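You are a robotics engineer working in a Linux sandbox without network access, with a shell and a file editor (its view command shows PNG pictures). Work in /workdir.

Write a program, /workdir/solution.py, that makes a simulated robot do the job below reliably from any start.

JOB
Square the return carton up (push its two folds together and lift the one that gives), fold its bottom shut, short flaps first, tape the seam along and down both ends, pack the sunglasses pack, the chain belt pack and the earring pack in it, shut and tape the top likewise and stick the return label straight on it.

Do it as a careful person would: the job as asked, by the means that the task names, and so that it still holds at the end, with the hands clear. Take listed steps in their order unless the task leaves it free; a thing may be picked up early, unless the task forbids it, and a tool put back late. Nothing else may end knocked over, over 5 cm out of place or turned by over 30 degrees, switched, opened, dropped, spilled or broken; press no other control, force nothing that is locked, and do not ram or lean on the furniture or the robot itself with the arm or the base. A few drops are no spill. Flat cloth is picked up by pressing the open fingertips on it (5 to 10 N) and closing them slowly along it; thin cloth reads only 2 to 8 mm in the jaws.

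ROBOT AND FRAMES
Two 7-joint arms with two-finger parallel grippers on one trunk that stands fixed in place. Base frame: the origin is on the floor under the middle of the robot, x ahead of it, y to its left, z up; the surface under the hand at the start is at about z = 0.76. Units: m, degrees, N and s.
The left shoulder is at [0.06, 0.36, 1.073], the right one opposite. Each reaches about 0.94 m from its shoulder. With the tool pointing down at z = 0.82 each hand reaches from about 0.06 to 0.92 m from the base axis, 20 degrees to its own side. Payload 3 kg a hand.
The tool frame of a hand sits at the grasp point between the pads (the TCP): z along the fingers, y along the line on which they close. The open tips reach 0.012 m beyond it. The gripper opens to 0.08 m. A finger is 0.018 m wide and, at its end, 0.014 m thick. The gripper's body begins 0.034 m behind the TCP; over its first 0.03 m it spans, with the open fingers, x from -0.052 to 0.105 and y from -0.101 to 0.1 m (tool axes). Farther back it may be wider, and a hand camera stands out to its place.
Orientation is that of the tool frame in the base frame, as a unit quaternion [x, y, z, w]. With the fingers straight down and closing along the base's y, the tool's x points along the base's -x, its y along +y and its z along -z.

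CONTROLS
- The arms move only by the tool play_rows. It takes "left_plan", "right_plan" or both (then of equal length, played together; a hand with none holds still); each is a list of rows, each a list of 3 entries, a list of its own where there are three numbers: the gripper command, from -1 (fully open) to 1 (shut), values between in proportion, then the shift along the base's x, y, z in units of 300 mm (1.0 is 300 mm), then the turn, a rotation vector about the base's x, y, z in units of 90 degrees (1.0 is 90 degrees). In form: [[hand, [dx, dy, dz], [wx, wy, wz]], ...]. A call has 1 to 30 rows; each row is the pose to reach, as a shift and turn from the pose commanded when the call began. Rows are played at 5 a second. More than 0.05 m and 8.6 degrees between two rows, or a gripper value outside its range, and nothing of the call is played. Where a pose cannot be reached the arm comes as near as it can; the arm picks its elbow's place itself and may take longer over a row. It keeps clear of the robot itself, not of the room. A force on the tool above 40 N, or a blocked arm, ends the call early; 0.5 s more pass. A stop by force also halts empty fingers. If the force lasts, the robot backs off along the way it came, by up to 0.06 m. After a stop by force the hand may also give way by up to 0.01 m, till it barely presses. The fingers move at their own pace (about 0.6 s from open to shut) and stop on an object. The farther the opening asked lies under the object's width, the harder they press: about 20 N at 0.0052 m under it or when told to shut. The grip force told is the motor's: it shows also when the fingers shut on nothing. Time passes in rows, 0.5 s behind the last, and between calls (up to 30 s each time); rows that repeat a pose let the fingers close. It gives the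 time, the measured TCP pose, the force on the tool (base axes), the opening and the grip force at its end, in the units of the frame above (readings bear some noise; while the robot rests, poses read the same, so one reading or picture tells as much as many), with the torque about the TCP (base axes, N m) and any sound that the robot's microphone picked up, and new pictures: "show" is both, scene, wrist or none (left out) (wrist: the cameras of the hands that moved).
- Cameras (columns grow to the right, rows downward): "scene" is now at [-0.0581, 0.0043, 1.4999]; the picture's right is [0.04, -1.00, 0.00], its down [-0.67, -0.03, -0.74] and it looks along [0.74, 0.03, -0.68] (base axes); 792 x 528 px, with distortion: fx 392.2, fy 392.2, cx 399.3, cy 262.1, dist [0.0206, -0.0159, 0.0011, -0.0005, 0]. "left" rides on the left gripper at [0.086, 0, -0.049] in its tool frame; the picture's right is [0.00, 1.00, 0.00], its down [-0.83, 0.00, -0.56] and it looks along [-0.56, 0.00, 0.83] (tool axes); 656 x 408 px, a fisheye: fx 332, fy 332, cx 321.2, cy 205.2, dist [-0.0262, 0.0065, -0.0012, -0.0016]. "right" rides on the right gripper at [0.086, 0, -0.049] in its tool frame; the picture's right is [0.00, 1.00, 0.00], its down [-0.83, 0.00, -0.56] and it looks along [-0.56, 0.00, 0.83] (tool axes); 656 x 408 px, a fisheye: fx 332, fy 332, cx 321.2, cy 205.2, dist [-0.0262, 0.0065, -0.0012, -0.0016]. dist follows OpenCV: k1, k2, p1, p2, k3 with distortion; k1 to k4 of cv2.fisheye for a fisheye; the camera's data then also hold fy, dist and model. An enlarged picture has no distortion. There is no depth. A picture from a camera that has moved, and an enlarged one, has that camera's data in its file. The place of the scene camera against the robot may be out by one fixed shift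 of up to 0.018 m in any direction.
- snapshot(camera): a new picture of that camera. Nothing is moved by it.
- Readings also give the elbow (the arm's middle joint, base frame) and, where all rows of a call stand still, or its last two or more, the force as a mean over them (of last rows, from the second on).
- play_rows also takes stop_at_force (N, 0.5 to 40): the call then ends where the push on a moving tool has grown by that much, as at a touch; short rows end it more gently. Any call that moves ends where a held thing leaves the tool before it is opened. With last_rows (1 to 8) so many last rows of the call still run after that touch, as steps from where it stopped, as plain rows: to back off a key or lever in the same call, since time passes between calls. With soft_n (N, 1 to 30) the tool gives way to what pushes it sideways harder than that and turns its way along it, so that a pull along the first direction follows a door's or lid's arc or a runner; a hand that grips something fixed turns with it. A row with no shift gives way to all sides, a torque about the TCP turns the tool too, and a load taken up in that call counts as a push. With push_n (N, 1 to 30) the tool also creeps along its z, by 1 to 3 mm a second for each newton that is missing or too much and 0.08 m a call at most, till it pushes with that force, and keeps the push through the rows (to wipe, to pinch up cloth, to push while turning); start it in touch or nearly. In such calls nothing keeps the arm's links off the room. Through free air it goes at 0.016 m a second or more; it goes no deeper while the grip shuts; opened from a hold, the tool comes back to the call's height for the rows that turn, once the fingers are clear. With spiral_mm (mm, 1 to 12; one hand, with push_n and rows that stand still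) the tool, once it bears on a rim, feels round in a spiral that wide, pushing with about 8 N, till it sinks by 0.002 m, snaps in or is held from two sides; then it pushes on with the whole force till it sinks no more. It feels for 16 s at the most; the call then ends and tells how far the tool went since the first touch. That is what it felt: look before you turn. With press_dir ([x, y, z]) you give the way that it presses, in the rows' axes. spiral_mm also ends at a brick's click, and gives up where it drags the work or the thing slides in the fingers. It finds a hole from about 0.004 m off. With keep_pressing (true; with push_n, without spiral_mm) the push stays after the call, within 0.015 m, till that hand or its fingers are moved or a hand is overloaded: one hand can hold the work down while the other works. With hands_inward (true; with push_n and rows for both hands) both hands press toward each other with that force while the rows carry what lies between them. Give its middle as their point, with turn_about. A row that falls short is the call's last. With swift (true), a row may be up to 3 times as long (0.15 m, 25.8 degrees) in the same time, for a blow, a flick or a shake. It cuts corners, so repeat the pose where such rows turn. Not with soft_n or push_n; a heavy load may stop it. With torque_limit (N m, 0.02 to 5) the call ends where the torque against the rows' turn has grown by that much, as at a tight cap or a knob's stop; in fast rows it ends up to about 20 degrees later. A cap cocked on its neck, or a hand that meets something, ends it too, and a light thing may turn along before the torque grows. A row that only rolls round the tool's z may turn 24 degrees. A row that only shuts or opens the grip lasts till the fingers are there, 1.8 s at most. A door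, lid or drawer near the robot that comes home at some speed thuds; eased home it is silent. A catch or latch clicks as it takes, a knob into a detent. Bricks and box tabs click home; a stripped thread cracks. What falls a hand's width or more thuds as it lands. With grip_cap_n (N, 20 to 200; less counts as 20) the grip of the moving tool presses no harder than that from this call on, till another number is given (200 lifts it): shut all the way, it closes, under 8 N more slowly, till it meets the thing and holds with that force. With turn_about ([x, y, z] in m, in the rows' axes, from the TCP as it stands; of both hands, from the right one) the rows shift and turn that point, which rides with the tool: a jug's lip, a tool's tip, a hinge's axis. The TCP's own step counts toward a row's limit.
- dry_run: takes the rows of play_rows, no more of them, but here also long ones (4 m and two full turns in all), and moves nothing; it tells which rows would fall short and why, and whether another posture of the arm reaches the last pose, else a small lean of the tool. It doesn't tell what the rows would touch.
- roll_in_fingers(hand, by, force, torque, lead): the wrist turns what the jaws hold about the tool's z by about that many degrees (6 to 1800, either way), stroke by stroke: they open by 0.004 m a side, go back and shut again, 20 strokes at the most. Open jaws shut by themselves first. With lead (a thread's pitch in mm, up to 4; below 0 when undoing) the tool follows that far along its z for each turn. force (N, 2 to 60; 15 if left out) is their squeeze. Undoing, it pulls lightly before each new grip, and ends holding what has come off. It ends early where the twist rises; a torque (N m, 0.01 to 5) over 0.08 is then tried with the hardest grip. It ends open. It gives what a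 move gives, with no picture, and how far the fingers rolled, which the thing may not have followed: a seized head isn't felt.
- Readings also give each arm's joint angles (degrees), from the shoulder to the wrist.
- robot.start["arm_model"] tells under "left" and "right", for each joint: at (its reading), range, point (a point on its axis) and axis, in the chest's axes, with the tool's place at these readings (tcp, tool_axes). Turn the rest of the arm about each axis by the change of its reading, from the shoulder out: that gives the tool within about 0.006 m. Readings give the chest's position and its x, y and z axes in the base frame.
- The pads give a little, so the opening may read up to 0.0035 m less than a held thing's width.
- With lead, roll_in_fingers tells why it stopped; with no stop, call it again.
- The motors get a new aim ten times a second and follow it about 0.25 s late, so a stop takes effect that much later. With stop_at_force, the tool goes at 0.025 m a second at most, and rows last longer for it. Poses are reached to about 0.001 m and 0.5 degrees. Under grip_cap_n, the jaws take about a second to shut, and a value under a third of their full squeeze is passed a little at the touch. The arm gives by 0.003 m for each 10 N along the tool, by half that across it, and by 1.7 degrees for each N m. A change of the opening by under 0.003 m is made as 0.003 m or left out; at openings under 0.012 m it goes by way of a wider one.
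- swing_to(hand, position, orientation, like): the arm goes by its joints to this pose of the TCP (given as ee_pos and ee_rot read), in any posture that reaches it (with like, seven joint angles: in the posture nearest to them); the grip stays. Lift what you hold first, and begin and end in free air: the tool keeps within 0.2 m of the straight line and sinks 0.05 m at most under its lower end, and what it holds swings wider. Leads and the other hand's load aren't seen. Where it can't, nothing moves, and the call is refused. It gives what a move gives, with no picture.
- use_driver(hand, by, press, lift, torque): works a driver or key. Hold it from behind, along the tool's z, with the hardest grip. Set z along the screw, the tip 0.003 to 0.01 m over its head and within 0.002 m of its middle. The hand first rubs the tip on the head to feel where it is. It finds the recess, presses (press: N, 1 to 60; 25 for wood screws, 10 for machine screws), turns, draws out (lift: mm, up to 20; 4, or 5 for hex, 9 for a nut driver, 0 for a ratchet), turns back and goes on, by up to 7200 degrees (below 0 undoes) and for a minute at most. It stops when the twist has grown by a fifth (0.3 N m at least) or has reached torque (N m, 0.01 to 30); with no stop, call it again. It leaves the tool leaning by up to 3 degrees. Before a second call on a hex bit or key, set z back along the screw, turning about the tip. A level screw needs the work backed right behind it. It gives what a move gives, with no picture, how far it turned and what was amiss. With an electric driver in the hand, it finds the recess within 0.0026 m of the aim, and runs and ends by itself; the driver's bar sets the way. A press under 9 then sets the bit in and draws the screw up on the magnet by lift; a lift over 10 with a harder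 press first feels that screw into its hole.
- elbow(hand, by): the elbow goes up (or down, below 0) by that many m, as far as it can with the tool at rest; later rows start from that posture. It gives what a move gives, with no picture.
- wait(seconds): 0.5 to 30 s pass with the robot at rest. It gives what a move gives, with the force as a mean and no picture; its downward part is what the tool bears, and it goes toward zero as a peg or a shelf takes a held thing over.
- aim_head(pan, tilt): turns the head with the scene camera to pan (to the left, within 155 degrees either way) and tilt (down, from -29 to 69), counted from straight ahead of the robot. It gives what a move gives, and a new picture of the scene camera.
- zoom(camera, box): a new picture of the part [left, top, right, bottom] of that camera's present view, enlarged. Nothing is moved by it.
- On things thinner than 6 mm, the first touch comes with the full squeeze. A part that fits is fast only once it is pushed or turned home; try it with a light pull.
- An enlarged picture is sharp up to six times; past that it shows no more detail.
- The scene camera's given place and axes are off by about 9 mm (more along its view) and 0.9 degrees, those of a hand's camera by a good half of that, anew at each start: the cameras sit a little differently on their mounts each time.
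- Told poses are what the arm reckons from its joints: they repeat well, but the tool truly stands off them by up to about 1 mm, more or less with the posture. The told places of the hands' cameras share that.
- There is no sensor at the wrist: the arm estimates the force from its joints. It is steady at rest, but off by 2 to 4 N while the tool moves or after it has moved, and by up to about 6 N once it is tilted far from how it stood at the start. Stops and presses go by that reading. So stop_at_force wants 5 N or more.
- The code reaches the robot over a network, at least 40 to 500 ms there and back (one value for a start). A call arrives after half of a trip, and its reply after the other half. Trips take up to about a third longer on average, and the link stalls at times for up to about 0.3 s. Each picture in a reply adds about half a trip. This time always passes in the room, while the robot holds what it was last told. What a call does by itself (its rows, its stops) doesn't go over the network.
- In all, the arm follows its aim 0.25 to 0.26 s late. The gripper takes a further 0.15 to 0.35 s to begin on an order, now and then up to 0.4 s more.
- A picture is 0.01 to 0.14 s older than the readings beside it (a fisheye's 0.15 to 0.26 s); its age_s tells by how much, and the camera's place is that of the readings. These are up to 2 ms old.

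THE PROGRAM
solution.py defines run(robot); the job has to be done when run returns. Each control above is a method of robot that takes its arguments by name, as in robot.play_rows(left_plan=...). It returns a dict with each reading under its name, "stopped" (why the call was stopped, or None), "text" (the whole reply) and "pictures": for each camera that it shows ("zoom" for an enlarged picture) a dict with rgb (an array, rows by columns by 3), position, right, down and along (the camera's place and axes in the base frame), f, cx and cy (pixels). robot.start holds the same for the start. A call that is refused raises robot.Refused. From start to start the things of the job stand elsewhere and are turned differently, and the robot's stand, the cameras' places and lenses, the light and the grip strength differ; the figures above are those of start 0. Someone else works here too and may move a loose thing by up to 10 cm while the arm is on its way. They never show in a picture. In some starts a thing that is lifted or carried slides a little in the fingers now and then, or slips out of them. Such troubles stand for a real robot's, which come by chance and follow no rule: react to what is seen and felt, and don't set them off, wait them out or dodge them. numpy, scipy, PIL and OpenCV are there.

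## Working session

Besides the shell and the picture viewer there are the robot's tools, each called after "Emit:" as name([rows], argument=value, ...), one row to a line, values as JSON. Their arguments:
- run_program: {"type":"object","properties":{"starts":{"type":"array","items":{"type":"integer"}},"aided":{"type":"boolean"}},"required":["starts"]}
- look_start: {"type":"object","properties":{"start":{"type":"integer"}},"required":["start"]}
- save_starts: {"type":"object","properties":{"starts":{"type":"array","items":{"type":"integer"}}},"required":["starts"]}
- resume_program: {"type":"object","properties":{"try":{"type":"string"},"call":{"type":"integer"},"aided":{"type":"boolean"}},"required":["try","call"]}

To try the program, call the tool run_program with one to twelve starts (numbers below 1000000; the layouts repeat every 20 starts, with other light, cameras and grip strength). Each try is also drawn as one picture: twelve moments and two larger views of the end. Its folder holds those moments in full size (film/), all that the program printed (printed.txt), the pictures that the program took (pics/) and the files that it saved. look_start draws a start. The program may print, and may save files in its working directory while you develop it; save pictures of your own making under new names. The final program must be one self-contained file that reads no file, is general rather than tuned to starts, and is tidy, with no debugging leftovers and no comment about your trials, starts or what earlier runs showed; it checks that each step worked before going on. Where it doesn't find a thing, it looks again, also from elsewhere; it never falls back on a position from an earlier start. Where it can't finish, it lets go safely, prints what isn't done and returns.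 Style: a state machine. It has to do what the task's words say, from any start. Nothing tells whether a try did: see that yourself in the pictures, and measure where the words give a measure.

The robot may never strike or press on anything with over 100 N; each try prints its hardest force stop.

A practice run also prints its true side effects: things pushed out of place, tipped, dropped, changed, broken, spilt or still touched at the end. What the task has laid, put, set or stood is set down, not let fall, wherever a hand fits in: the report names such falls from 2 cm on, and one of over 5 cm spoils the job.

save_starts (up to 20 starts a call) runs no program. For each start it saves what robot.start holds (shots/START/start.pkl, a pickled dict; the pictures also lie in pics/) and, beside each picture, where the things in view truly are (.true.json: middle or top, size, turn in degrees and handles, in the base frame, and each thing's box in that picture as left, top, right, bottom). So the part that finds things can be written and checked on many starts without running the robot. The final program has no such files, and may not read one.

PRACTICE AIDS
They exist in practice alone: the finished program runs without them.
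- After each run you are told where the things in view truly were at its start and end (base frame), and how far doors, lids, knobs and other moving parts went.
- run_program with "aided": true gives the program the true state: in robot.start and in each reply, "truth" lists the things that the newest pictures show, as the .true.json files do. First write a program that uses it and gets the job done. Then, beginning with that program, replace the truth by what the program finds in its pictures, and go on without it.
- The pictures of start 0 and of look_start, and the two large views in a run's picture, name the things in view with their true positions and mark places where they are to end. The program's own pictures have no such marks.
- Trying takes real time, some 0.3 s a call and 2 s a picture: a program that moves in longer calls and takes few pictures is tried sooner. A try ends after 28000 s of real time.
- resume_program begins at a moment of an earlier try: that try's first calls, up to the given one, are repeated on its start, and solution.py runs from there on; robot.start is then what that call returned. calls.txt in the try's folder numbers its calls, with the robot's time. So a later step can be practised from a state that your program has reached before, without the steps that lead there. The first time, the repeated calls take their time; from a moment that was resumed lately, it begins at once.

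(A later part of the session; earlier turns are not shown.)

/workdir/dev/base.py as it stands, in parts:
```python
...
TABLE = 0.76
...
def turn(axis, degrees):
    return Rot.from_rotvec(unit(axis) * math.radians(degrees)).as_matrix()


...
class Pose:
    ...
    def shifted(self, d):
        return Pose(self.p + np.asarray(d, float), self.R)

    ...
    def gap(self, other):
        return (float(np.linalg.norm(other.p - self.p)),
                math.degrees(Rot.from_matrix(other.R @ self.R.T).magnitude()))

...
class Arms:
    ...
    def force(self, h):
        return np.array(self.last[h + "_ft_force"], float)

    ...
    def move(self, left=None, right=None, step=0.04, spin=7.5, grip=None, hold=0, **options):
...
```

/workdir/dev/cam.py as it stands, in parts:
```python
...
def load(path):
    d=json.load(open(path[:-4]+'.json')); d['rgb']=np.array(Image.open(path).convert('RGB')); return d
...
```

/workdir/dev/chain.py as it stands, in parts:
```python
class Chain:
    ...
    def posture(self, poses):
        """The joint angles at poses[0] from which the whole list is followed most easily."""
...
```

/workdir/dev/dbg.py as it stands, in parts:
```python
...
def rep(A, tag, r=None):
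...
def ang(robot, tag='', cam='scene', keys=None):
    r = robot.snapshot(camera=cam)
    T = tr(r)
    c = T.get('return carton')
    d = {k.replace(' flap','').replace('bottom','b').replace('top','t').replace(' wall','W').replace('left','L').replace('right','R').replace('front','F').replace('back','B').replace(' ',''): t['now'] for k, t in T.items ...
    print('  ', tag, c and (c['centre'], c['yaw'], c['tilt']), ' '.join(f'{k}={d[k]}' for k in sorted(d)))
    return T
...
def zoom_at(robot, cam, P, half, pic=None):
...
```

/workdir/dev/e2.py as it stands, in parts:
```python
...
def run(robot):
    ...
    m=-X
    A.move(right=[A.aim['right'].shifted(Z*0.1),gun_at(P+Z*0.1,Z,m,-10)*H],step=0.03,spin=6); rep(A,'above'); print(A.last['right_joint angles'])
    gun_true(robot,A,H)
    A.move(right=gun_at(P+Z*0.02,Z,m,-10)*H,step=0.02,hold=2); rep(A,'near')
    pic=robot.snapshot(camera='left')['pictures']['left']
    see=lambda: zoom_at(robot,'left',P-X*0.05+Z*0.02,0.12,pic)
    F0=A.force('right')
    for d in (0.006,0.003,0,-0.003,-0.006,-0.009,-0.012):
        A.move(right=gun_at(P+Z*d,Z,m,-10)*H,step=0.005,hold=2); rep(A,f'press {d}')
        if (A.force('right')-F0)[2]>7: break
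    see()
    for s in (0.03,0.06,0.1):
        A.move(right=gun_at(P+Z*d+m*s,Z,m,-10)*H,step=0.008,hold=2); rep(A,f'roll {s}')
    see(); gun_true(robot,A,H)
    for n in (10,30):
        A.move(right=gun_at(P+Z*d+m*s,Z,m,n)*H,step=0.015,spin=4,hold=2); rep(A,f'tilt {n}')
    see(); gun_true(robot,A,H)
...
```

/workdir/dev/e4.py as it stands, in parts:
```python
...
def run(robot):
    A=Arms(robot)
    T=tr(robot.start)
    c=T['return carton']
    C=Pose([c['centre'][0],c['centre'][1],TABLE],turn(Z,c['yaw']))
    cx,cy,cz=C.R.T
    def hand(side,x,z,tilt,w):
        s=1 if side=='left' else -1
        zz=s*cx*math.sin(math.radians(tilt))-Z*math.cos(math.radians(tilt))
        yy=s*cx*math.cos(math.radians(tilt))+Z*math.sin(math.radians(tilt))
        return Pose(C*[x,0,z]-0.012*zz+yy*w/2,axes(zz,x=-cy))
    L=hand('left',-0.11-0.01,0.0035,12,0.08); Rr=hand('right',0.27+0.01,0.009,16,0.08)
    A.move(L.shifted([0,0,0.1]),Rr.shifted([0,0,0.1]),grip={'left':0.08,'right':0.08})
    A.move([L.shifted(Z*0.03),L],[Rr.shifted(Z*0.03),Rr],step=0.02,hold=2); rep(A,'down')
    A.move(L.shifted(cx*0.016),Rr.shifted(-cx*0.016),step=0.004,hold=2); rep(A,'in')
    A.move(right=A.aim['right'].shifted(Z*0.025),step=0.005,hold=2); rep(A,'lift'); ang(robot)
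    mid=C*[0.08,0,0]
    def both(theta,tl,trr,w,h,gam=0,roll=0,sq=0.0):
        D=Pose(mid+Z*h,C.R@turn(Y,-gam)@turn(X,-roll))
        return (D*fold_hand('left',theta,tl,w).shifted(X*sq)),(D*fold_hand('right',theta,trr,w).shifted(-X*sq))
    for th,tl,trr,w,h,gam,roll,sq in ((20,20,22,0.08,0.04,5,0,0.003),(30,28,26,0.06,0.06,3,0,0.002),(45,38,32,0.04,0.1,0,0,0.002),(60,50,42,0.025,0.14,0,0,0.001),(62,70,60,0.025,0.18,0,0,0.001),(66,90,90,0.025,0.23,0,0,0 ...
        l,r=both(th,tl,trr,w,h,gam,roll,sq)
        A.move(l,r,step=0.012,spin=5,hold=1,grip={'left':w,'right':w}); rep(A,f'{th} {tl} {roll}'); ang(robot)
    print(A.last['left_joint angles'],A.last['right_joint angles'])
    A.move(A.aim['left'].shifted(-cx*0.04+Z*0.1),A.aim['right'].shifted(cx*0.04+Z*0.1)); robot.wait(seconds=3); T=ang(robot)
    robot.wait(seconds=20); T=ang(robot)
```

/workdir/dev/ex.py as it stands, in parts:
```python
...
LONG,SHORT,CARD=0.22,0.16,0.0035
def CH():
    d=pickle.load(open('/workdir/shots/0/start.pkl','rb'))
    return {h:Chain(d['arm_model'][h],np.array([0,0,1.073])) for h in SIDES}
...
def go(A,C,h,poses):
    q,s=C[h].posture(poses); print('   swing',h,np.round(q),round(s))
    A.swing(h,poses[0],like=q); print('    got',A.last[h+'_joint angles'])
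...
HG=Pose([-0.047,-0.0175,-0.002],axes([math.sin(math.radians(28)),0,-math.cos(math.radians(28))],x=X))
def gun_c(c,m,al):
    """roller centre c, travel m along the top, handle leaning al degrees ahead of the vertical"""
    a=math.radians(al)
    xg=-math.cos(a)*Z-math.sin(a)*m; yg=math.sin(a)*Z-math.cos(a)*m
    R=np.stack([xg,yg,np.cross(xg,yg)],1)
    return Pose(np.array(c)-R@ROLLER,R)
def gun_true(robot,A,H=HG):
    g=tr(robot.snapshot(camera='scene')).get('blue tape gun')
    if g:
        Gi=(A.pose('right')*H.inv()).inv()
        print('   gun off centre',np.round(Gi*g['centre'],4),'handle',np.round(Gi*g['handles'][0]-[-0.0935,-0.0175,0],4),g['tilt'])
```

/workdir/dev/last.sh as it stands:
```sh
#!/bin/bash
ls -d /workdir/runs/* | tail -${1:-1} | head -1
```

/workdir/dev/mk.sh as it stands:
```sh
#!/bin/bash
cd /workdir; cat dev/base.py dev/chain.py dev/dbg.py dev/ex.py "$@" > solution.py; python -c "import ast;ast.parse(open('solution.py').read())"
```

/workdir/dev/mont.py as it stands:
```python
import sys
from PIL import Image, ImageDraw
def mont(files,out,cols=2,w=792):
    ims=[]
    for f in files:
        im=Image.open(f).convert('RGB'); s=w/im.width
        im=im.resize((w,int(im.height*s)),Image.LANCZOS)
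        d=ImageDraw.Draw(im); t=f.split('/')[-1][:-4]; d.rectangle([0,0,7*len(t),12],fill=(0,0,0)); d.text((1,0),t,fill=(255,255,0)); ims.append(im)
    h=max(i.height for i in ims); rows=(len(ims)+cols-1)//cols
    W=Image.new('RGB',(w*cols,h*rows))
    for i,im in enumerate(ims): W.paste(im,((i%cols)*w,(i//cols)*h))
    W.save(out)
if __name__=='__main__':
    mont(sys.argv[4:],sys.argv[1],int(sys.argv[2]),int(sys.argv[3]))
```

```bash
cd /workdir
cat > dev/e13.py <<'EOF'
def run(robot):
    A=Arms(robot); C=CH()
    A.gap['left']=0.028; A.gap['right']=0.045
    P=np.array([0.55,-0.188,TABLE]); u=-Y; m=Y; TOP=0.1865
    A.move(left=A.aim['left'].shifted(-Z*0.004),hold=2); rep(A,'press')
    G=Pose([0.654,-0.563,0.789],turn(Z,19))
    go(A,C,'right',[(G*HG).shifted(Z*0.12),G*HG])
    A.move(right=[(G*HG).shifted(Z*0.03),G*HG],step=0.015,hold=2); rep(A,'at')
    A.move(grip={'right':0},hold=5); rep(A,'grip')
    A.move(right=A.aim['right'].shifted(Z*0.2),step=0.02,hold=3); rep(A,'lift'); gun_true(robot,A)
    E=P+u*(0.11+CARD)+Z*TOP
    def g(out,up,al): return gun_c(E+u*(RR+out)+Z*up,m,al)*HG
    print(C['right'].posture([A.aim['right'],g(0.05,-0.05,-55),g(-0.1,RR,0)]))
    A.move(right=[g(0.06,0.0,-55),g(0.02,-0.05,-55)],step=0.03,spin=6,hold=2,show='both'); rep(A,'near'); print(A.last['right_joint angles']); gun_true(robot,A)
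    F0=A.force('right')
    for d in (0.01,0.006,0.003,0,-0.003,-0.006,-0.009):
        A.move(right=g(d,-0.05,-55),step=0.005,hold=2); rep(A,f'press {d}')
        if (A.force('right')-F0)@u>5: break
    see=lambda: zoom_at(robot,'scene',E,0.15)
    see(); ang(robot)
    for up in (-0.035,-0.02,-0.005):
        A.move(right=g(d,up,-55),step=0.005,hold=2); rep(A,f'up {up}')
    see(); ang(robot)
    c=lambda a,al: g((RR+d)*math.cos(math.radians(a))-RR,(RR-0.003)*math.sin(math.radians(a)),al)
    A.move(right=[c(0,-55),c(30,-45),c(60,-35),c(90,-25)],step=0.005,spin=4,hold=2); rep(A,'corner'); see(); ang(robot)
    for s in (0.02,0.05,0.08):
        A.move(right=g(-RR-s,RR-0.003,-25),step=0.006,hold=2,show='both'); rep(A,f'top {s}')
    see(); ang(robot); gun_true(robot,A)
EOF
dev/mk.sh dev/e13.py
```

```text
(no output)
```

Emit:
resume_program(try="runs/022_start4", call=111, aided=true)

```text
start 4: the program ran to its end; ended at 273 s after 34 calls; force stops 0; side effects: return carton back bottom is still touched; return carton front bottom is still touched; return gun is still touched; picture: runs/023_start4/film.png
truly, at the start (base frame, m): return carton middle [0.576, -0.169, 0.762], turned -93.0 degrees; sunglasses pack middle [0.717, 0.073, 0.78], turned -89.0 degrees; return carton inside top [0.531, -0.167, 0.843], turned -93.0 degrees; chain belt pack middle [0.533, 0.075, 0.778], turned 137.0 degrees; earring pack middle [0.537, 0.192, 0.774], turned -92.0 degrees; return label middle [0.673, 0.253, 0.835], turned -119.0 degrees; return carton back wall middle [0.567, -0.329, 0.771], turned to 178.0 degrees (shut 90.0, open 0.0); return carton back top flap middle [0.659, -0.334, 0.771], turned to 0.0 degrees (shut 90.0, open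 0.0); return carton back bottom flap middle [0.476, -0.324, 0.771], turned to 0.0 degrees (shut 90.0, open 0.0); return carton right bottom flap middle [0.478, -0.354, 0.765], turned to -0.0 degrees (shut 90.0, open 0.0); return carton front top flap middle [0.667, -0.174, 0.762], turned to 0.0 degrees (shut 90.0, open 0.0); return carton left wall middle [0.577, -0.139, 0.768], turned to 2.0 degrees (shut 90.0, open 0.0); blue tape gun middle [0.654, -0.563, 0.789], turned 19.0 degrees; return carton front bottom flap middle [0.484, -0.164, 0.762], turned to 0.0 degrees (shut 90.0, open 0.0); return carton left top flap middle [0.664, -0.144, 0.768], turned to 0.0 degrees (shut 90.0, open 0.0); return carton left bottom flap middle [0.49, -0.135, 0.768], turned to 0.0 degrees (shut 90.0, open 0.0)
truly, at the end (base frame, m): return carton middle [0.635, -0.186, 0.891], turned 92.0 degrees; sunglasses pack middle [0.717, 0.073, 0.78], turned -89.0 degrees; return carton inside top [0.553, -0.188, 0.936], turned 92.0 degrees; chain belt pack middle [0.533, 0.075, 0.778], turned 137.0 degrees; earring pack middle [0.537, 0.192, 0.774], turned -92.0 degrees; return label middle [0.673, 0.253, 0.835], turned -119.0 degrees; return carton right bottom flap middle [0.549, -0.114, 0.938], turned to 90.0 degrees (shut 90.0, open 0.0); return carton back bottom flap middle [0.512, -0.183, 0.942], turned to 90.3 degrees (shut 90.0, open 0.0); return carton front bottom flap middle [0.594, -0.187, 0.942], turned to 90.3 degrees (shut 90.0, open 0.0); blue tape gun middle [0.551, -0.326, 1.062], turned 94.0 degrees; return carton right wall middle [0.55, -0.073, 0.891], turned to 87.6 degrees (shut 90.0, open 0.0); return carton back wall middle [0.471, -0.184, 0.891], turned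 to 92.4 degrees (shut 90.0, open 0.0); return carton left bottom flap middle [0.557, -0.256, 0.938], turned to 90.0 degrees (shut 90.0, open 0.0); return carton right top flap middle [0.55, -0.073, 0.804], turned to -0.0 degrees (shut 90.0, open 0.0); return carton left wall middle [0.556, -0.297, 0.891], turned to 87.6 degrees (shut 90.0, open 0.0); return carton back top flap middle [0.472, -0.184, 0.8], turned to 1.0 degrees (shut 90.0, open 0.0)
truly, parts that move: return carton back wall turns from 90 (shut) to 0 (open) degrees: 178 at the start, 92.3 to 178 on the way, 92.4 at the end; return carton back top flap turns from 90 (shut) to 0 (open) degrees: 0 at the start, 0 to 1.1 on the way, 1 at the end; return carton back bottom flap turns from 90 (shut) to 0 (open) degrees: 0 at the start, -0.1 to 90.3 on the way, 90.3 at the end; return carton right bottom flap turns from 90 (shut) to 0 (open) degrees: -0 at the start, -0 to 90.8 on the way, 90 at the end; return carton front top flap turns from 90 (shut) to 0 (open) degrees: 0 at the start, 0 to 0 on the way, 0 at the end; return carton left wall turns from 90 (shut) to 0 (open) degrees: 2 at the start, 2 to 87.7 on the way, 87.6 at the end; return carton front bottom flap turns from 90 (shut) to 0 (open) degrees: 0 at the start, -1.4 to 90.3 on the way, 90.3 at the end; return carton left top flap turns from 90 (shut) to 0 (open) degrees: 0 at the start, 0 to 0 on the way, -0 at the end
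109]), np.float64(19.742202506238517))
near t=233.0 rt=128 | l [0.551 -0.130 0.958] F[0.4 -0.8 11.5] o0.0289 | r [0.553 -0.506 0.976] F[-1.9 -0.6 -2.0] o0.0220
[-17.0, 0.6, -12.5, 147.6, 114.6, 57.5, -91.7]
   gun off centre [-0.0004 -0.0006 -0.0003] handle [-0.0008 -0.0004 -0.0033] 89
press 0.01 t=235.8 rt=135 | l [0.551 -0.130 0.958] F[0.4 -0.9 11.7] o0.0289 | r [0.553 -0.496 0.977] F[-0.9 -1.1 -3.5] o0.0220
press 0.006 t=237.4 rt=138 | l [0.551 -0.130 0.958] F[0.2 -0.8 11.9] o0.0289 | r [0.553 -0.492 0.977] F[-1.2 -0.2 -2.0] o0.0220
press 0.003 t=238.9 rt=142 | l [0.551 -0.130 0.958] F[0.2 -0.8 11.8] o0.0289 | r [0.553 -0.489 0.976] F[-0.8 -0.5 -2.5] o0.0220
press 0 t=240.4 rt=145 | l [0.551 -0.130 0.958] F[0.4 -0.9 11.6] o0.0289 | r [0.553 -0.487 0.977] F[-0.7 -2.6 -3.1] o0.0220
press -0.003 t=242.0 rt=148 | l [0.551 -0.130 0.958] F[0.2 -0.9 11.6] o0.0289 | r [0.553 -0.485 0.976] F[-0.8 -5.5 -2.8] o0.0220 heard: rip
press -0.006 t=243.5 rt=152 | l [0.551 -0.130 0.958] F[0.4 -0.9 11.6] o0.0289 | r [0.552 -0.483 0.977] F[-0.5 -6.3 -2.5] o0.0220
    ([0.635, -0.186, 0.891], 92.0, 90) BW=92.4 Bb=90.3 Bt=1.1 Fb=90.3 LW=87.6 Lb=90.0 RW=87.6 Rb=90.0 Rt=-0.0
up -0.035 t=247.4 rt=161 | l [0.551 -0.130 0.958] F[0.1 -0.9 11.8] o0.0289 | r [0.552 -0.482 0.991] F[-1.2 -2.7 -4.3] o0.0220 heard: rip
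up -0.02 t=249.3 rt=165 | l [0.551 -0.130 0.958] F[0.2 -0.8 11.7] o0.0289 | r [0.552 -0.483 1.006] F[-0.6 -4.0 -3.4] o0.0220
up -0.005 t=251.3 rt=168 | l [0.551 -0.130 0.958] F[0.4 -0.9 11.7] o0.0289 | r [0.552 -0.482 1.021] F[-0.2 -3.7 -3.9] o0.0220
    ([0.635, -0.186, 0.892], 92.0, 90) BW=92.4 Bb=90.3 Bt=1.0 Fb=90.3 LW=87.6 Lb=90.0 RW=87.6 Rb=90.0 Rt=-0.0
corner t=259.6 rt=184 | l [0.551 -0.130 0.958] F[0.7 -0.7 11.5] o0.0289 | r [0.553 -0.411 1.112] F[-1.4 -0.2 -4.6] o0.0220 heard: rip
    ([0.635, -0.186, 0.891], 92.0, 90) BW=92.4 Bb=90.3 Bt=1.0 Fb=90.3 LW=87.6 Lb=90.0 RW=87.6 Rb=90.0 Rt=-0.0
top 0.02 t=263.7 rt=195 | l [0.551 -0.129 0.958] F[0.5 -0.9 11.7] o0.0289 | r [0.553 -0.391 1.112] F[-1.1 -0.1 -0.9] o0.0220
top 0.05 t=266.5 rt=201 | l [0.551 -0.130 0.958] F[0.8 -0.7 11.5] o0.0289 | r [0.552 -0.361 1.112] F[-1.5 0.2 -0.4] o0.0220 heard: rip
top 0.08 t=269.3 rt=206 | l [0.551 -0.130 0.958] F[0.6 -0.9 11.6] o0.0289 | r [0.552 -0.331 1.112] F[-1.8 -0.8 0.5] o0.0220 heard: rip
    ([0.635, -0.186, 0.891], 92.0, 90) BW=92.4 Bb=90.3 Bt=1.0 Fb=90.3 LW=87.6 Lb=90.0 RW=87.6 Rb=90.0 Rt=-0.0
   gun off centre [-0.0002 -0.0005 -0.0004] handle [-0.0005  0.0002 -0.0036] 89
```

```bash
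cd /workdir; head -14 $(dev/last.sh)/printed.txt | cut -c1-330; tail -3 $(dev/last.sh)/calls.txt; ls $(dev/last.sh)/pics | grep png | tail -25 | tr '\n' ' '
```

```text
press t=213.6 rt=94 | l [0.551 -0.129 0.958] F[0.2 0.1 13.0] o0.0289 | r [0.592 -0.457 1.101] F[-3.0 -0.5 0.7] o0.0454
   swing right [-14.  18. -10. 125.  56.  26.  89.] 28
    got [-13.2, 18.2, -10.1, 125.3, 56.9, 25.4, 88.9]
at t=219.7 rt=102 | l [0.551 -0.129 0.958] F[0.7 0.2 12.4] o0.0289 | r [0.616 -0.596 0.788] F[-2.4 0.4 5.2] o0.0454
grip t=222.3 rt=106 | l [0.551 -0.129 0.958] F[0.5 0.2 12.4] o0.0289 | r [0.616 -0.595 0.788] F[-2.5 0.5 5.0] o0.0220
lift t=225.8 rt=113 | l [0.552 -0.129 0.958] F[0.3 -0.4 13.2] o0.0289 | r [0.616 -0.595 0.987] F[-1.4 0.9 -4.7] o0.0220
   gun off centre [ 0.0005 -0.0004  0.0001] handle [-0.0003 -0.0006 -0.0029] 2
(array([ 18.1970843 ,  12.48591687, -44.28850838, 124.79555608,
        51.69716965,  35.71132019,  96.80955109]), np.float64(19.742202506238517))
near t=233.0 rt=128 | l [0.551 -0.130 0.958] F[0.4 -0.8 11.5] o0.0289 | r [0.553 -0.506 0.976] F[-1.9 -0.6 -2.0] o0.0220
[-17.0, 0.6, -12.5, 147.6, 114.6, 57.5, -91.7]
   gun off centre [-0.0004 -0.0006 -0.0003] handle [-0.0008 -0.0004 -0.0033] 89
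press 0.01 t=235.8 rt=135 | l [0.551 -0.130 0.958] F[0.4 -0.9 11.7] o0.0289 | r [0.553 -0.496 0.977] F[-0.9 -1.1 -3.5] o0.0220
press 0.006 t=237.4 rt=138 | l [0.551 -0.130 0.958] F[0.2 -0.8 11.9] o0.0289 | r [0.553 -0.492 0.977] F[-1.2 -0.2 -2.0] o0.0220
143 270.9 s zoom
144 271.5 s snapshot
145 272.2 s snapshot
146_scene.png 153_scene.png 154_right.png 154_scene.png 155_scene.png 162_scene.png 163_zoom.png 164_scene.png 168_scene.png 169_zoom.png 170_scene.png 172_scene.png 173_zoom.png 174_scene.png 175_right.png 175_scene.png 176_right.png 176_scene.png 177_right.png 177_scene.png 178_scene.png 179_zoom.png 180_scene.png 181_scene.png 
```

```bash
cd /workdir; D=$(dev/last.sh)/pics; python dev/mont.py pics/a.png 2 700 $D/154_scene.png $D/154_right.png $D/163_zoom.png $D/173_zoom.png $D/177_right.png $D/179_zoom.png
```

```text
(no output)
```

View /workdir/pics/a.png

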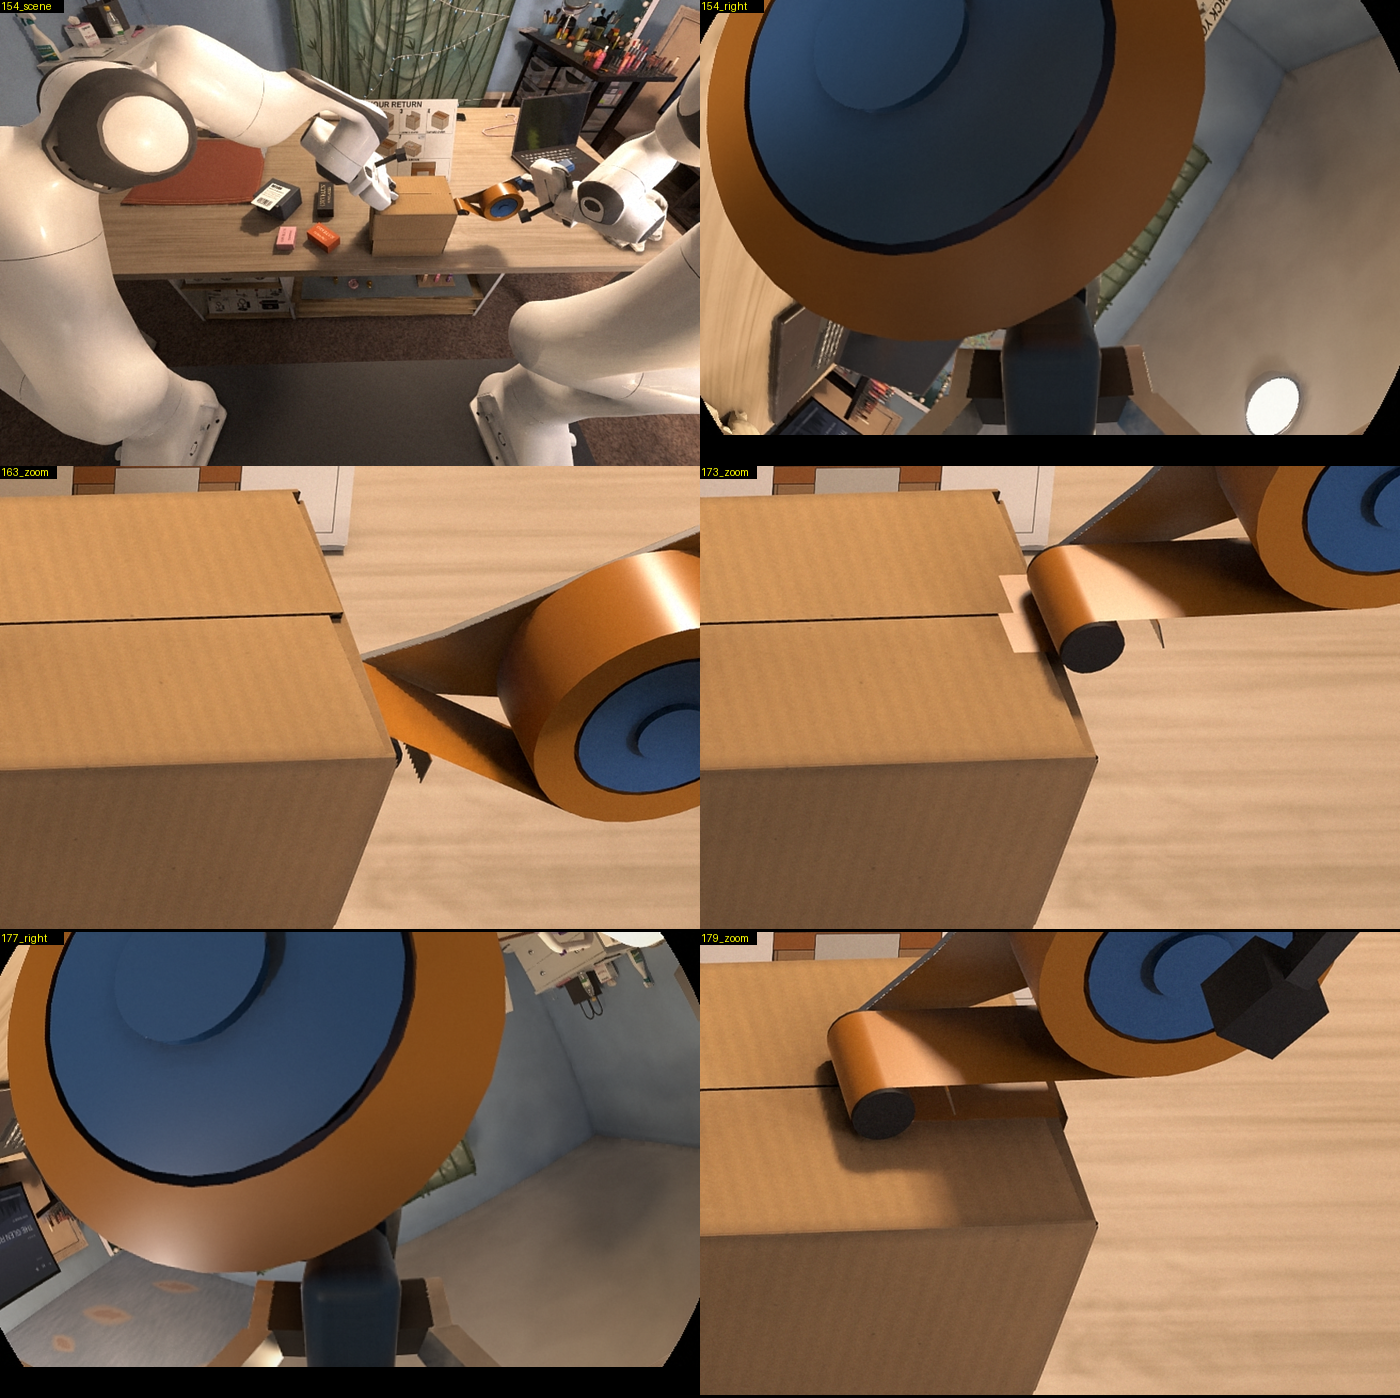

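```bash
cd /workdir
cat > dev/e14.py <<'EOF'
def run(robot):
    A=Arms(robot); C=CH()
    A.gap['left']=0.028; A.gap['right']=0
    P=np.array([0.55,-0.188,TABLE]); u=-Y; m=Y; TOP=0.1865
    E=P+u*(0.11+CARD)+Z*TOP
    def g(out,up,al): return gun_c(E+u*(RR+out)+Z*up,m,al)*HG
    see=lambda: zoom_at(robot,'scene',E+m*0.06,0.12)
    s=-RR-0.08
    for up,ds,al in ((0.006,0,-25),(0.015,0,-25),(0.03,0.0,-25),(0.03,0.02,-25),(0.03,0.02,-35),(0.03,0.02,-45),(0.04,0.02,-55),(0.06,0.02,-65),(0.1,0.02,-65)):
        A.move(right=g(s-ds,RR+up,al),step=0.006,spin=3,hold=3); rep(A,f'up {up} {ds} {al}'); see()
    A.move(left=A.aim['left'].shifted(Z*0.05+Y*0.05),step=0.01,hold=2); rep(A,'left off'); see(); ang(robot)
EOF
dev/mk.sh dev/e14.py
```

```text
(no output)
```

Emit:
resume_program(try="runs/023_start4", call=145, aided=true)

```text
start 4: the program ran to its end; ended at 311 s after 31 calls; force stops 0; side effects: none; picture: runs/024_start4/film.png
truly, at the start (base frame, m): return carton middle [0.576, -0.169, 0.762], turned -93.0 degrees; sunglasses pack middle [0.717, 0.073, 0.78], turned -89.0 degrees; return carton inside top [0.531, -0.167, 0.843], turned -93.0 degrees; chain belt pack middle [0.533, 0.075, 0.778], turned 137.0 degrees; earring pack middle [0.537, 0.192, 0.774], turned -92.0 degrees; return label middle [0.673, 0.253, 0.835], turned -119.0 degrees; return carton back wall middle [0.567, -0.329, 0.771], turned to 178.0 degrees (shut 90.0, open 0.0); return carton back top flap middle [0.659, -0.334, 0.771], turned to 0.0 degrees (shut 90.0, open 0.0); return carton back bottom flap middle [0.476, -0.324, 0.771], turned to 0.0 degrees (shut 90.0, open 0.0); return carton right bottom flap middle [0.478, -0.354, 0.765], turned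 to -0.0 degrees (shut 90.0, open 0.0); return carton front top flap middle [0.667, -0.174, 0.762], turned to 0.0 degrees (shut 90.0, open 0.0); return carton left wall middle [0.577, -0.139, 0.768], turned to 2.0 degrees (shut 90.0, open 0.0); blue tape gun middle [0.654, -0.563, 0.789], turned 19.0 degrees; return carton front bottom flap middle [0.484, -0.164, 0.762], turned to 0.0 degrees (shut 90.0, open 0.0); return carton left top flap middle [0.664, -0.144, 0.768], turned to 0.0 degrees (shut 90.0, open 0.0); return carton left bottom flap middle [0.49, -0.135, 0.768], turned to 0.0 degrees (shut 90.0, open 0.0)
truly, at the end (base frame, m): return carton middle [0.635, -0.178, 0.891], turned 92.0 degrees; sunglasses pack middle [0.717, 0.073, 0.78], turned -89.0 degrees; return carton inside top [0.554, -0.181, 0.936], turned 92.0 degrees; chain belt pack middle [0.533, 0.075, 0.778], turned 137.0 degrees; earring pack middle [0.537, 0.192, 0.774], turned -92.0 degrees; return label middle [0.673, 0.253, 0.835], turned -119.0 degrees; return carton right bottom flap middle [0.549, -0.107, 0.938], turned to 89.7 degrees (shut 90.0, open 0.0); return carton right wall middle [0.549, -0.066, 0.891], turned to 87.6 degrees (shut 90.0, open 0.0); return carton back bottom flap middle [0.512, -0.177, 0.942], turned to 89.9 degrees (shut 90.0, open 0.0); return carton front bottom flap middle [0.595, -0.18, 0.942], turned to 89.9 degrees (shut 90.0, open 0.0); return carton back wall middle [0.472, -0.178, 0.891], turned to 92.4 degrees (shut 90.0, open 0.0); return carton left bottom flap middle [0.558, -0.249, 0.938], turned to 89.7 degrees (shut 90.0, open 0.0); return carton right top flap middle [0.549, -0.066, 0.804], turned to 0.0 degrees (shut 90.0, open 0.0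); return carton left wall middle [0.558, -0.29, 0.891], turned to 87.6 degrees (shut 90.0, open 0.0); return carton back top flap middle [0.472, -0.178, 0.8], turned to 1.0 degrees (shut 90.0, open 0.0); return carton left top flap middle [0.558, -0.29, 0.804], turned to -0.6 degrees (shut 90.0, open 0.0)
truly, parts that move: return carton back wall turns from 90 (shut) to 0 (open) degrees: 178 at the start, 92.4 to 178 on the way, 92.4 at the end; return carton back top flap turns from 90 (shut) to 0 (open) degrees: 0 at the start, 0 to 1.1 on the way, 1 at the end; return carton back bottom flap turns from 90 (shut) to 0 (open) degrees: 0 at the start, 0 to 90.3 on the way, 89.9 at the end; return carton right bottom flap turns from 90 (shut) to 0 (open) degrees: -0 at the start, -0 to 90 on the way, 89.7 at the end; return carton front top flap turns from 90 (shut) to 0 (open) degrees: 0 at the start, 0 to 0.8 on the way, 0.8 at the end; return carton left wall turns from 90 (shut) to 0 (open) degrees: 2 at the start, 2 to 87.6 on the way, 87.6 at the end; return carton front bottom flap turns from 90 (shut) to 0 (open) degrees: 0 at the start, 0 to 90.3 on the way, 89.9 at the end; return carton left top flap turns from 90 (shut) to 0 (open) degrees: 0 at the start, -0.6 to 0 on the way, -0.6 at the end
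up 0.006 0 -25 t=274.2 rt=106 | l [0.551 -0.129 0.959] F[1.1 -0.5 1.8] o0.0289 | r [0.552 -0.332 1.120] F[-1.4 0.3 0.2] o0.0000
up 0.015 0 -25 t=277.4 rt=110 | l [0.551 -0.129 0.959] F[1.1 -0.4 2.0] o0.0289 | r [0.552 -0.332 1.129] F[-1.9 -0.2 0.7] o0.0000
up 0.03 0.0 -25 t=280.9 rt=116 | l [0.551 -0.129 0.959] F[1.1 -0.5 1.8] o0.0289 | r [0.552 -0.331 1.144] F[-1.3 0.2 1.1] o0.0000
up 0.03 0.02 -25 t=284.5 rt=121 | l [0.551 -0.129 0.959] F[1.0 -0.6 1.8] o0.0289 | r [0.552 -0.311 1.144] F[-2.1 -1.1 1.2] o0.0000
up 0.03 0.02 -35 t=288.6 rt=127 | l [0.551 -0.129 0.959] F[1.1 -0.5 2.1] o0.0289 | r [0.552 -0.336 1.123] F[-0.7 0.0 0.6] o0.0000
up 0.03 0.02 -45 t=292.6 rt=134 | l [0.551 -0.130 0.959] F[1.4 -0.7 2.3] o0.0289 | r [0.552 -0.358 1.098] F[-1.7 0.9 1.1] o0.0000
up 0.04 0.02 -55 t=296.5 rt=139 | l [0.551 -0.129 0.959] F[1.5 -0.8 2.3] o0.0289 | r [0.552 -0.374 1.079] F[-1.1 0.9 1.0] o0.0000
up 0.06 0.02 -65 t=300.2 rt=145 | l [0.551 -0.129 0.959] F[1.5 -0.8 2.1] o0.0289 | r [0.552 -0.385 1.068] F[-1.7 -0.6 2.0] o0.0000
up 0.1 0.02 -65 t=304.4 rt=151 | l [0.551 -0.129 0.959] F[1.6 -0.8 2.1] o0.0289 | r [0.552 -0.386 1.107] F[-1.6 0.4 0.3] o0.0000
left off t=308.7 rt=156 | l [0.551 -0.080 1.008] F[-1.3 -1.3 0.7] o0.0289 | r [0.552 -0.386 1.107] F[-1.5 0.3 0.5] o0.0000
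    ([0.635, -0.178, 0.891], 92.0, 90) BW=92.4 Bb=89.9 Bt=1.0 Fb=89.9 Ft=0.8 LW=87.6 Lb=89.7 RW=87.6 Rb=89.7 Rt=0.0
```

```bash
cd /workdir; D=$(dev/last.sh)/pics; python dev/mont.py pics/a.png 3 520 $(ls $D/*zoom.png | tail -10)
```

```text
(no output)
```

View /workdir/pics/a.png

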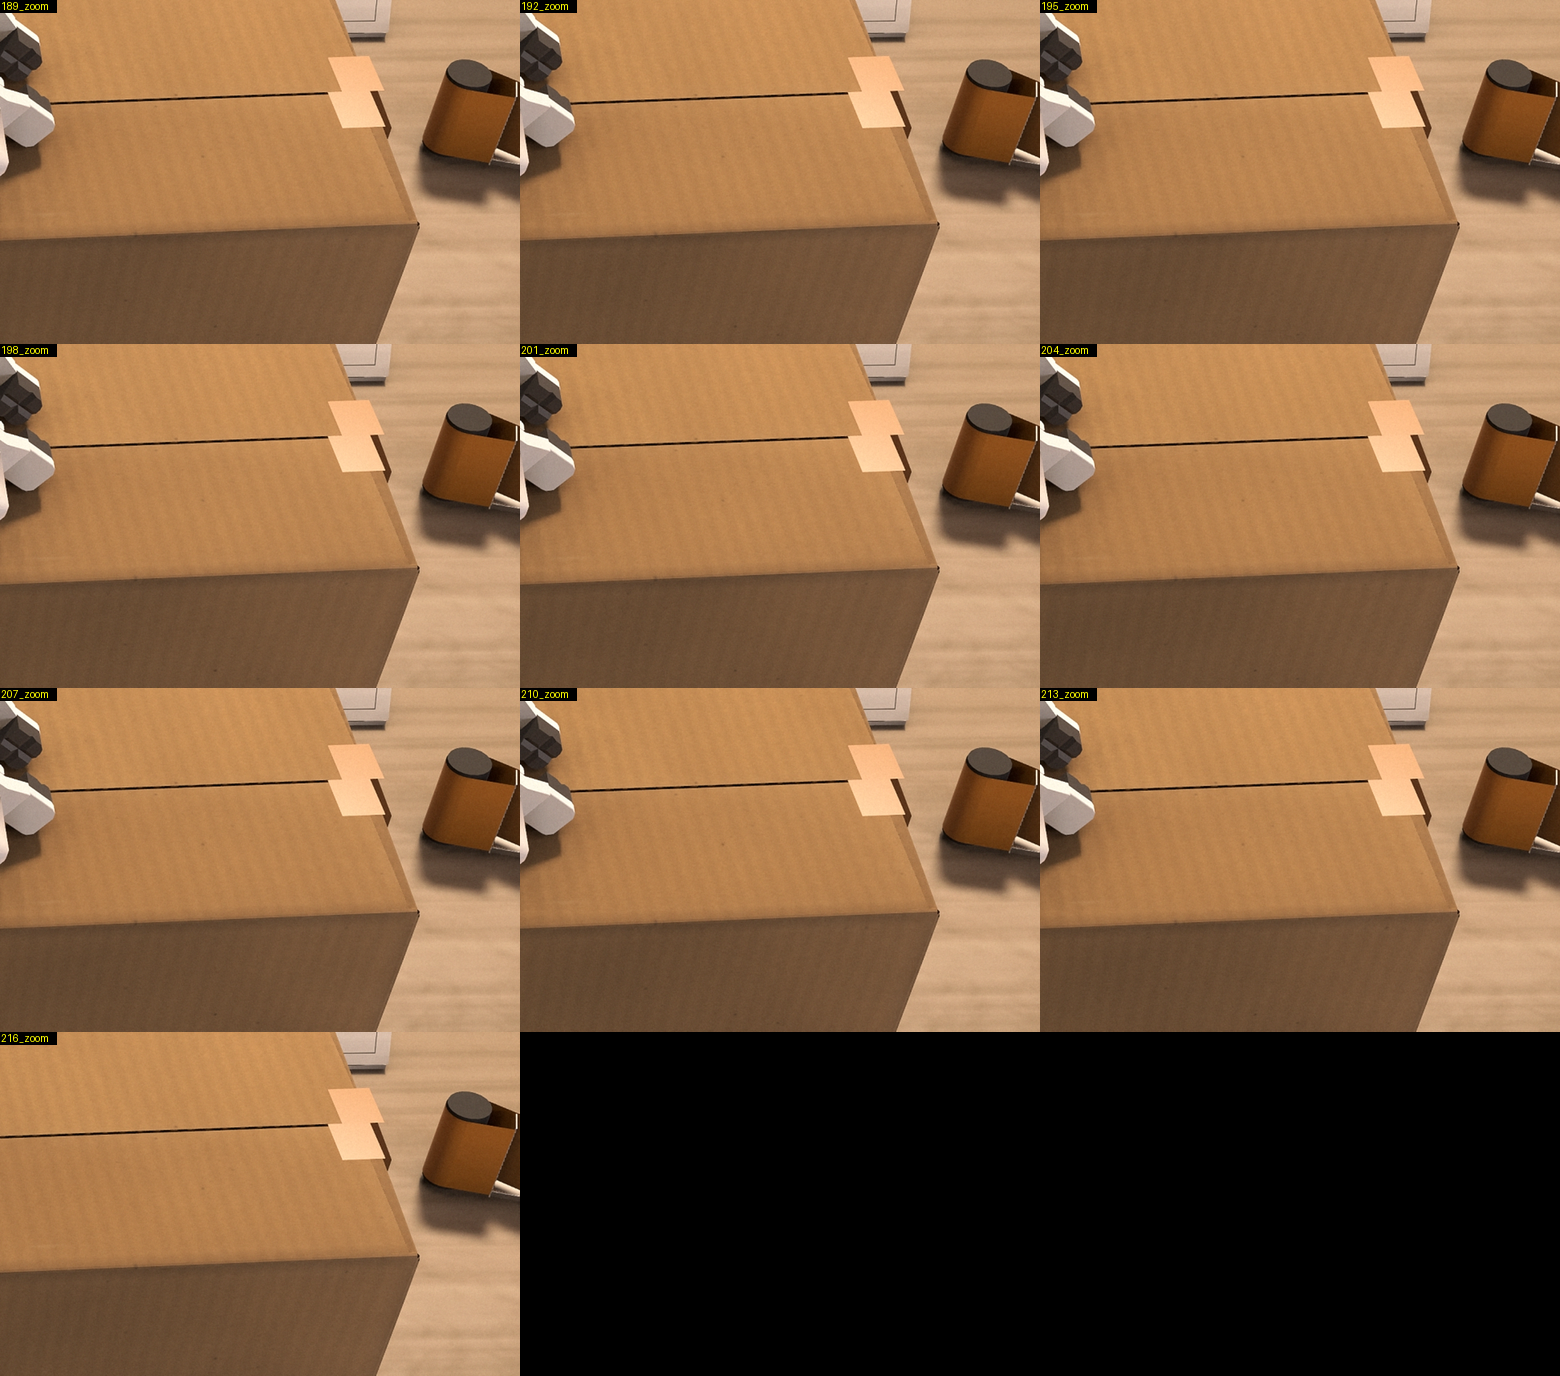

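```bash
cd /workdir; D=$(dev/last.sh); tail -75 $D/calls.txt | head -48 | tr '\n' ';'; echo; ls $D/pics | grep png | tr '\n' ' ' | cut -c1-900; tail -40 runs/023_start4/calls.txt | tr '\n' ';'
```

```text
102 197.1 s play_rows;103 198.8 s play_rows;104 199.3 s snapshot;105 202.6 s play_rows;106 206.8 s play_rows;107 207.2 s snapshot;108 209.0 s play_rows;109 209.4 s snapshot;110 211.4 s play_rows;111 211.8 s snapshot;112 213.6 s play_rows;113 216.6 s swing_to;114 219.7 s play_rows;115 222.3 s play_rows;116 225.8 s play_rows;117 226.2 s snapshot;118 233.0 s play_rows;119 233.8 s snapshot;120 235.8 s play_rows;121 237.4 s play_rows;122 238.9 s play_rows;123 240.4 s play_rows;124 242.0 s play_rows;125 243.5 s play_rows;126 243.9 s snapshot;127 244.6 s zoom;128 245.3 s snapshot;129 247.4 s play_rows;130 249.3 s play_rows;131 251.3 s play_rows;132 251.7 s snapshot;133 252.4 s zoom;134 253.0 s snapshot;135 259.4 s play_rows;136 259.8 s snapshot;137 260.5 s zoom;138 261.2 s snapshot;139 263.5 s play_rows;140 266.3 s play_rows;141 269.1 s play_rows;142 270.0 s snapshot;143 270.7 s zoom;144 271.3 s snapshot;145 272.0 s snapshot;146 274.2 s play_rows;147 274.6 s snapshot;148 275.3 s zoom;149 277.4 s play_rows;
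186_scene.png 188_scene.png 189_zoom.png 191_scene.png 192_zoom.png 194_scene.png 195_zoom.png 197_scene.png 198_zoom.png 200_scene.png 201_zoom.png 203_scene.png 204_zoom.png 206_scene.png 207_zoom.png 209_scene.png 210_zoom.png 212_scene.png 213_zoom.png 215_scene.png 216_zoom.png 217_scene.png 
106 206.8 s play_rows;107 207.2 s snapshot;108 209.0 s play_rows;109 209.4 s snapshot;110 211.4 s play_rows;111 211.8 s snapshot;112 213.6 s play_rows;113 216.6 s swing_to;114 219.7 s play_rows;115 222.3 s play_rows;116 225.8 s play_rows;117 226.2 s snapshot;118 233.0 s play_rows;119 233.8 s snapshot;120 235.8 s play_rows;121 237.4 s play_rows;122 238.9 s play_rows;123 240.4 s play_rows;124 242.0 s play_rows;125 243.5 s play_rows;126 243.9 s snapshot;127 244.6 s zoom;128 245.3 s snapshot;129 247.4 s play_rows;130 249.3 s play_rows;131 251.3 s play_rows;132 251.7 s snapshot;133 252.4 s zoom;134 253.0 s snapshot;135 259.6 s play_rows;136 260.0 s snapshot;137 260.7 s zoom;138 261.4 s snapshot;139 263.7 s play_rows;140 266.5 s play_rows;141 269.3 s play_rows;142 270.2 s snapshot;143 270.9 s zoom;144 271.5 s snapshot;145 272.2 s snapshot;
```

```bash
cd /workdir; ls runs/024_start4/film runs/023_start4/film; python dev/mont.py pics/a.png 2 700 runs/024_start4/pics/186_scene.png runs/023_start4/pics/172_scene.png; cat runs/024_start4/pics/186_scene.true.json | python -c "
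import json,sys
for t in json.load(sys.stdin)['things']:
    if 'gun' in t['name']: print(t)"
```

```text
runs/023_start4/film:
00_149s.png
01_170s.png
02_192s.png
03_212s.png
04_226s.png
05_234s.png
06_252s.png
07_260s.png
08_264s.png
09_269s.png
10_272s.png
11_273s.png

runs/024_start4/film:
00_211s.png
01_239s.png
02_252s.png
03_272s.png
04_275s.png
05_281s.png
06_285s.png
07_293s.png
08_297s.png
09_305s.png
10_309s.png
11_311s.pngcat: runs/024_start4/pics/186_scene.true.json: No such file or directory
Traceback (most recent call last):
  File "<string>", line 3, in <module>
    for t in json.load(sys.stdin)['things']:
             ~~~~~~~~~^^^^^^^^^^^
json.decoder.JSONDecodeError: Expecting value: line 1 column 1 (char 0)
```

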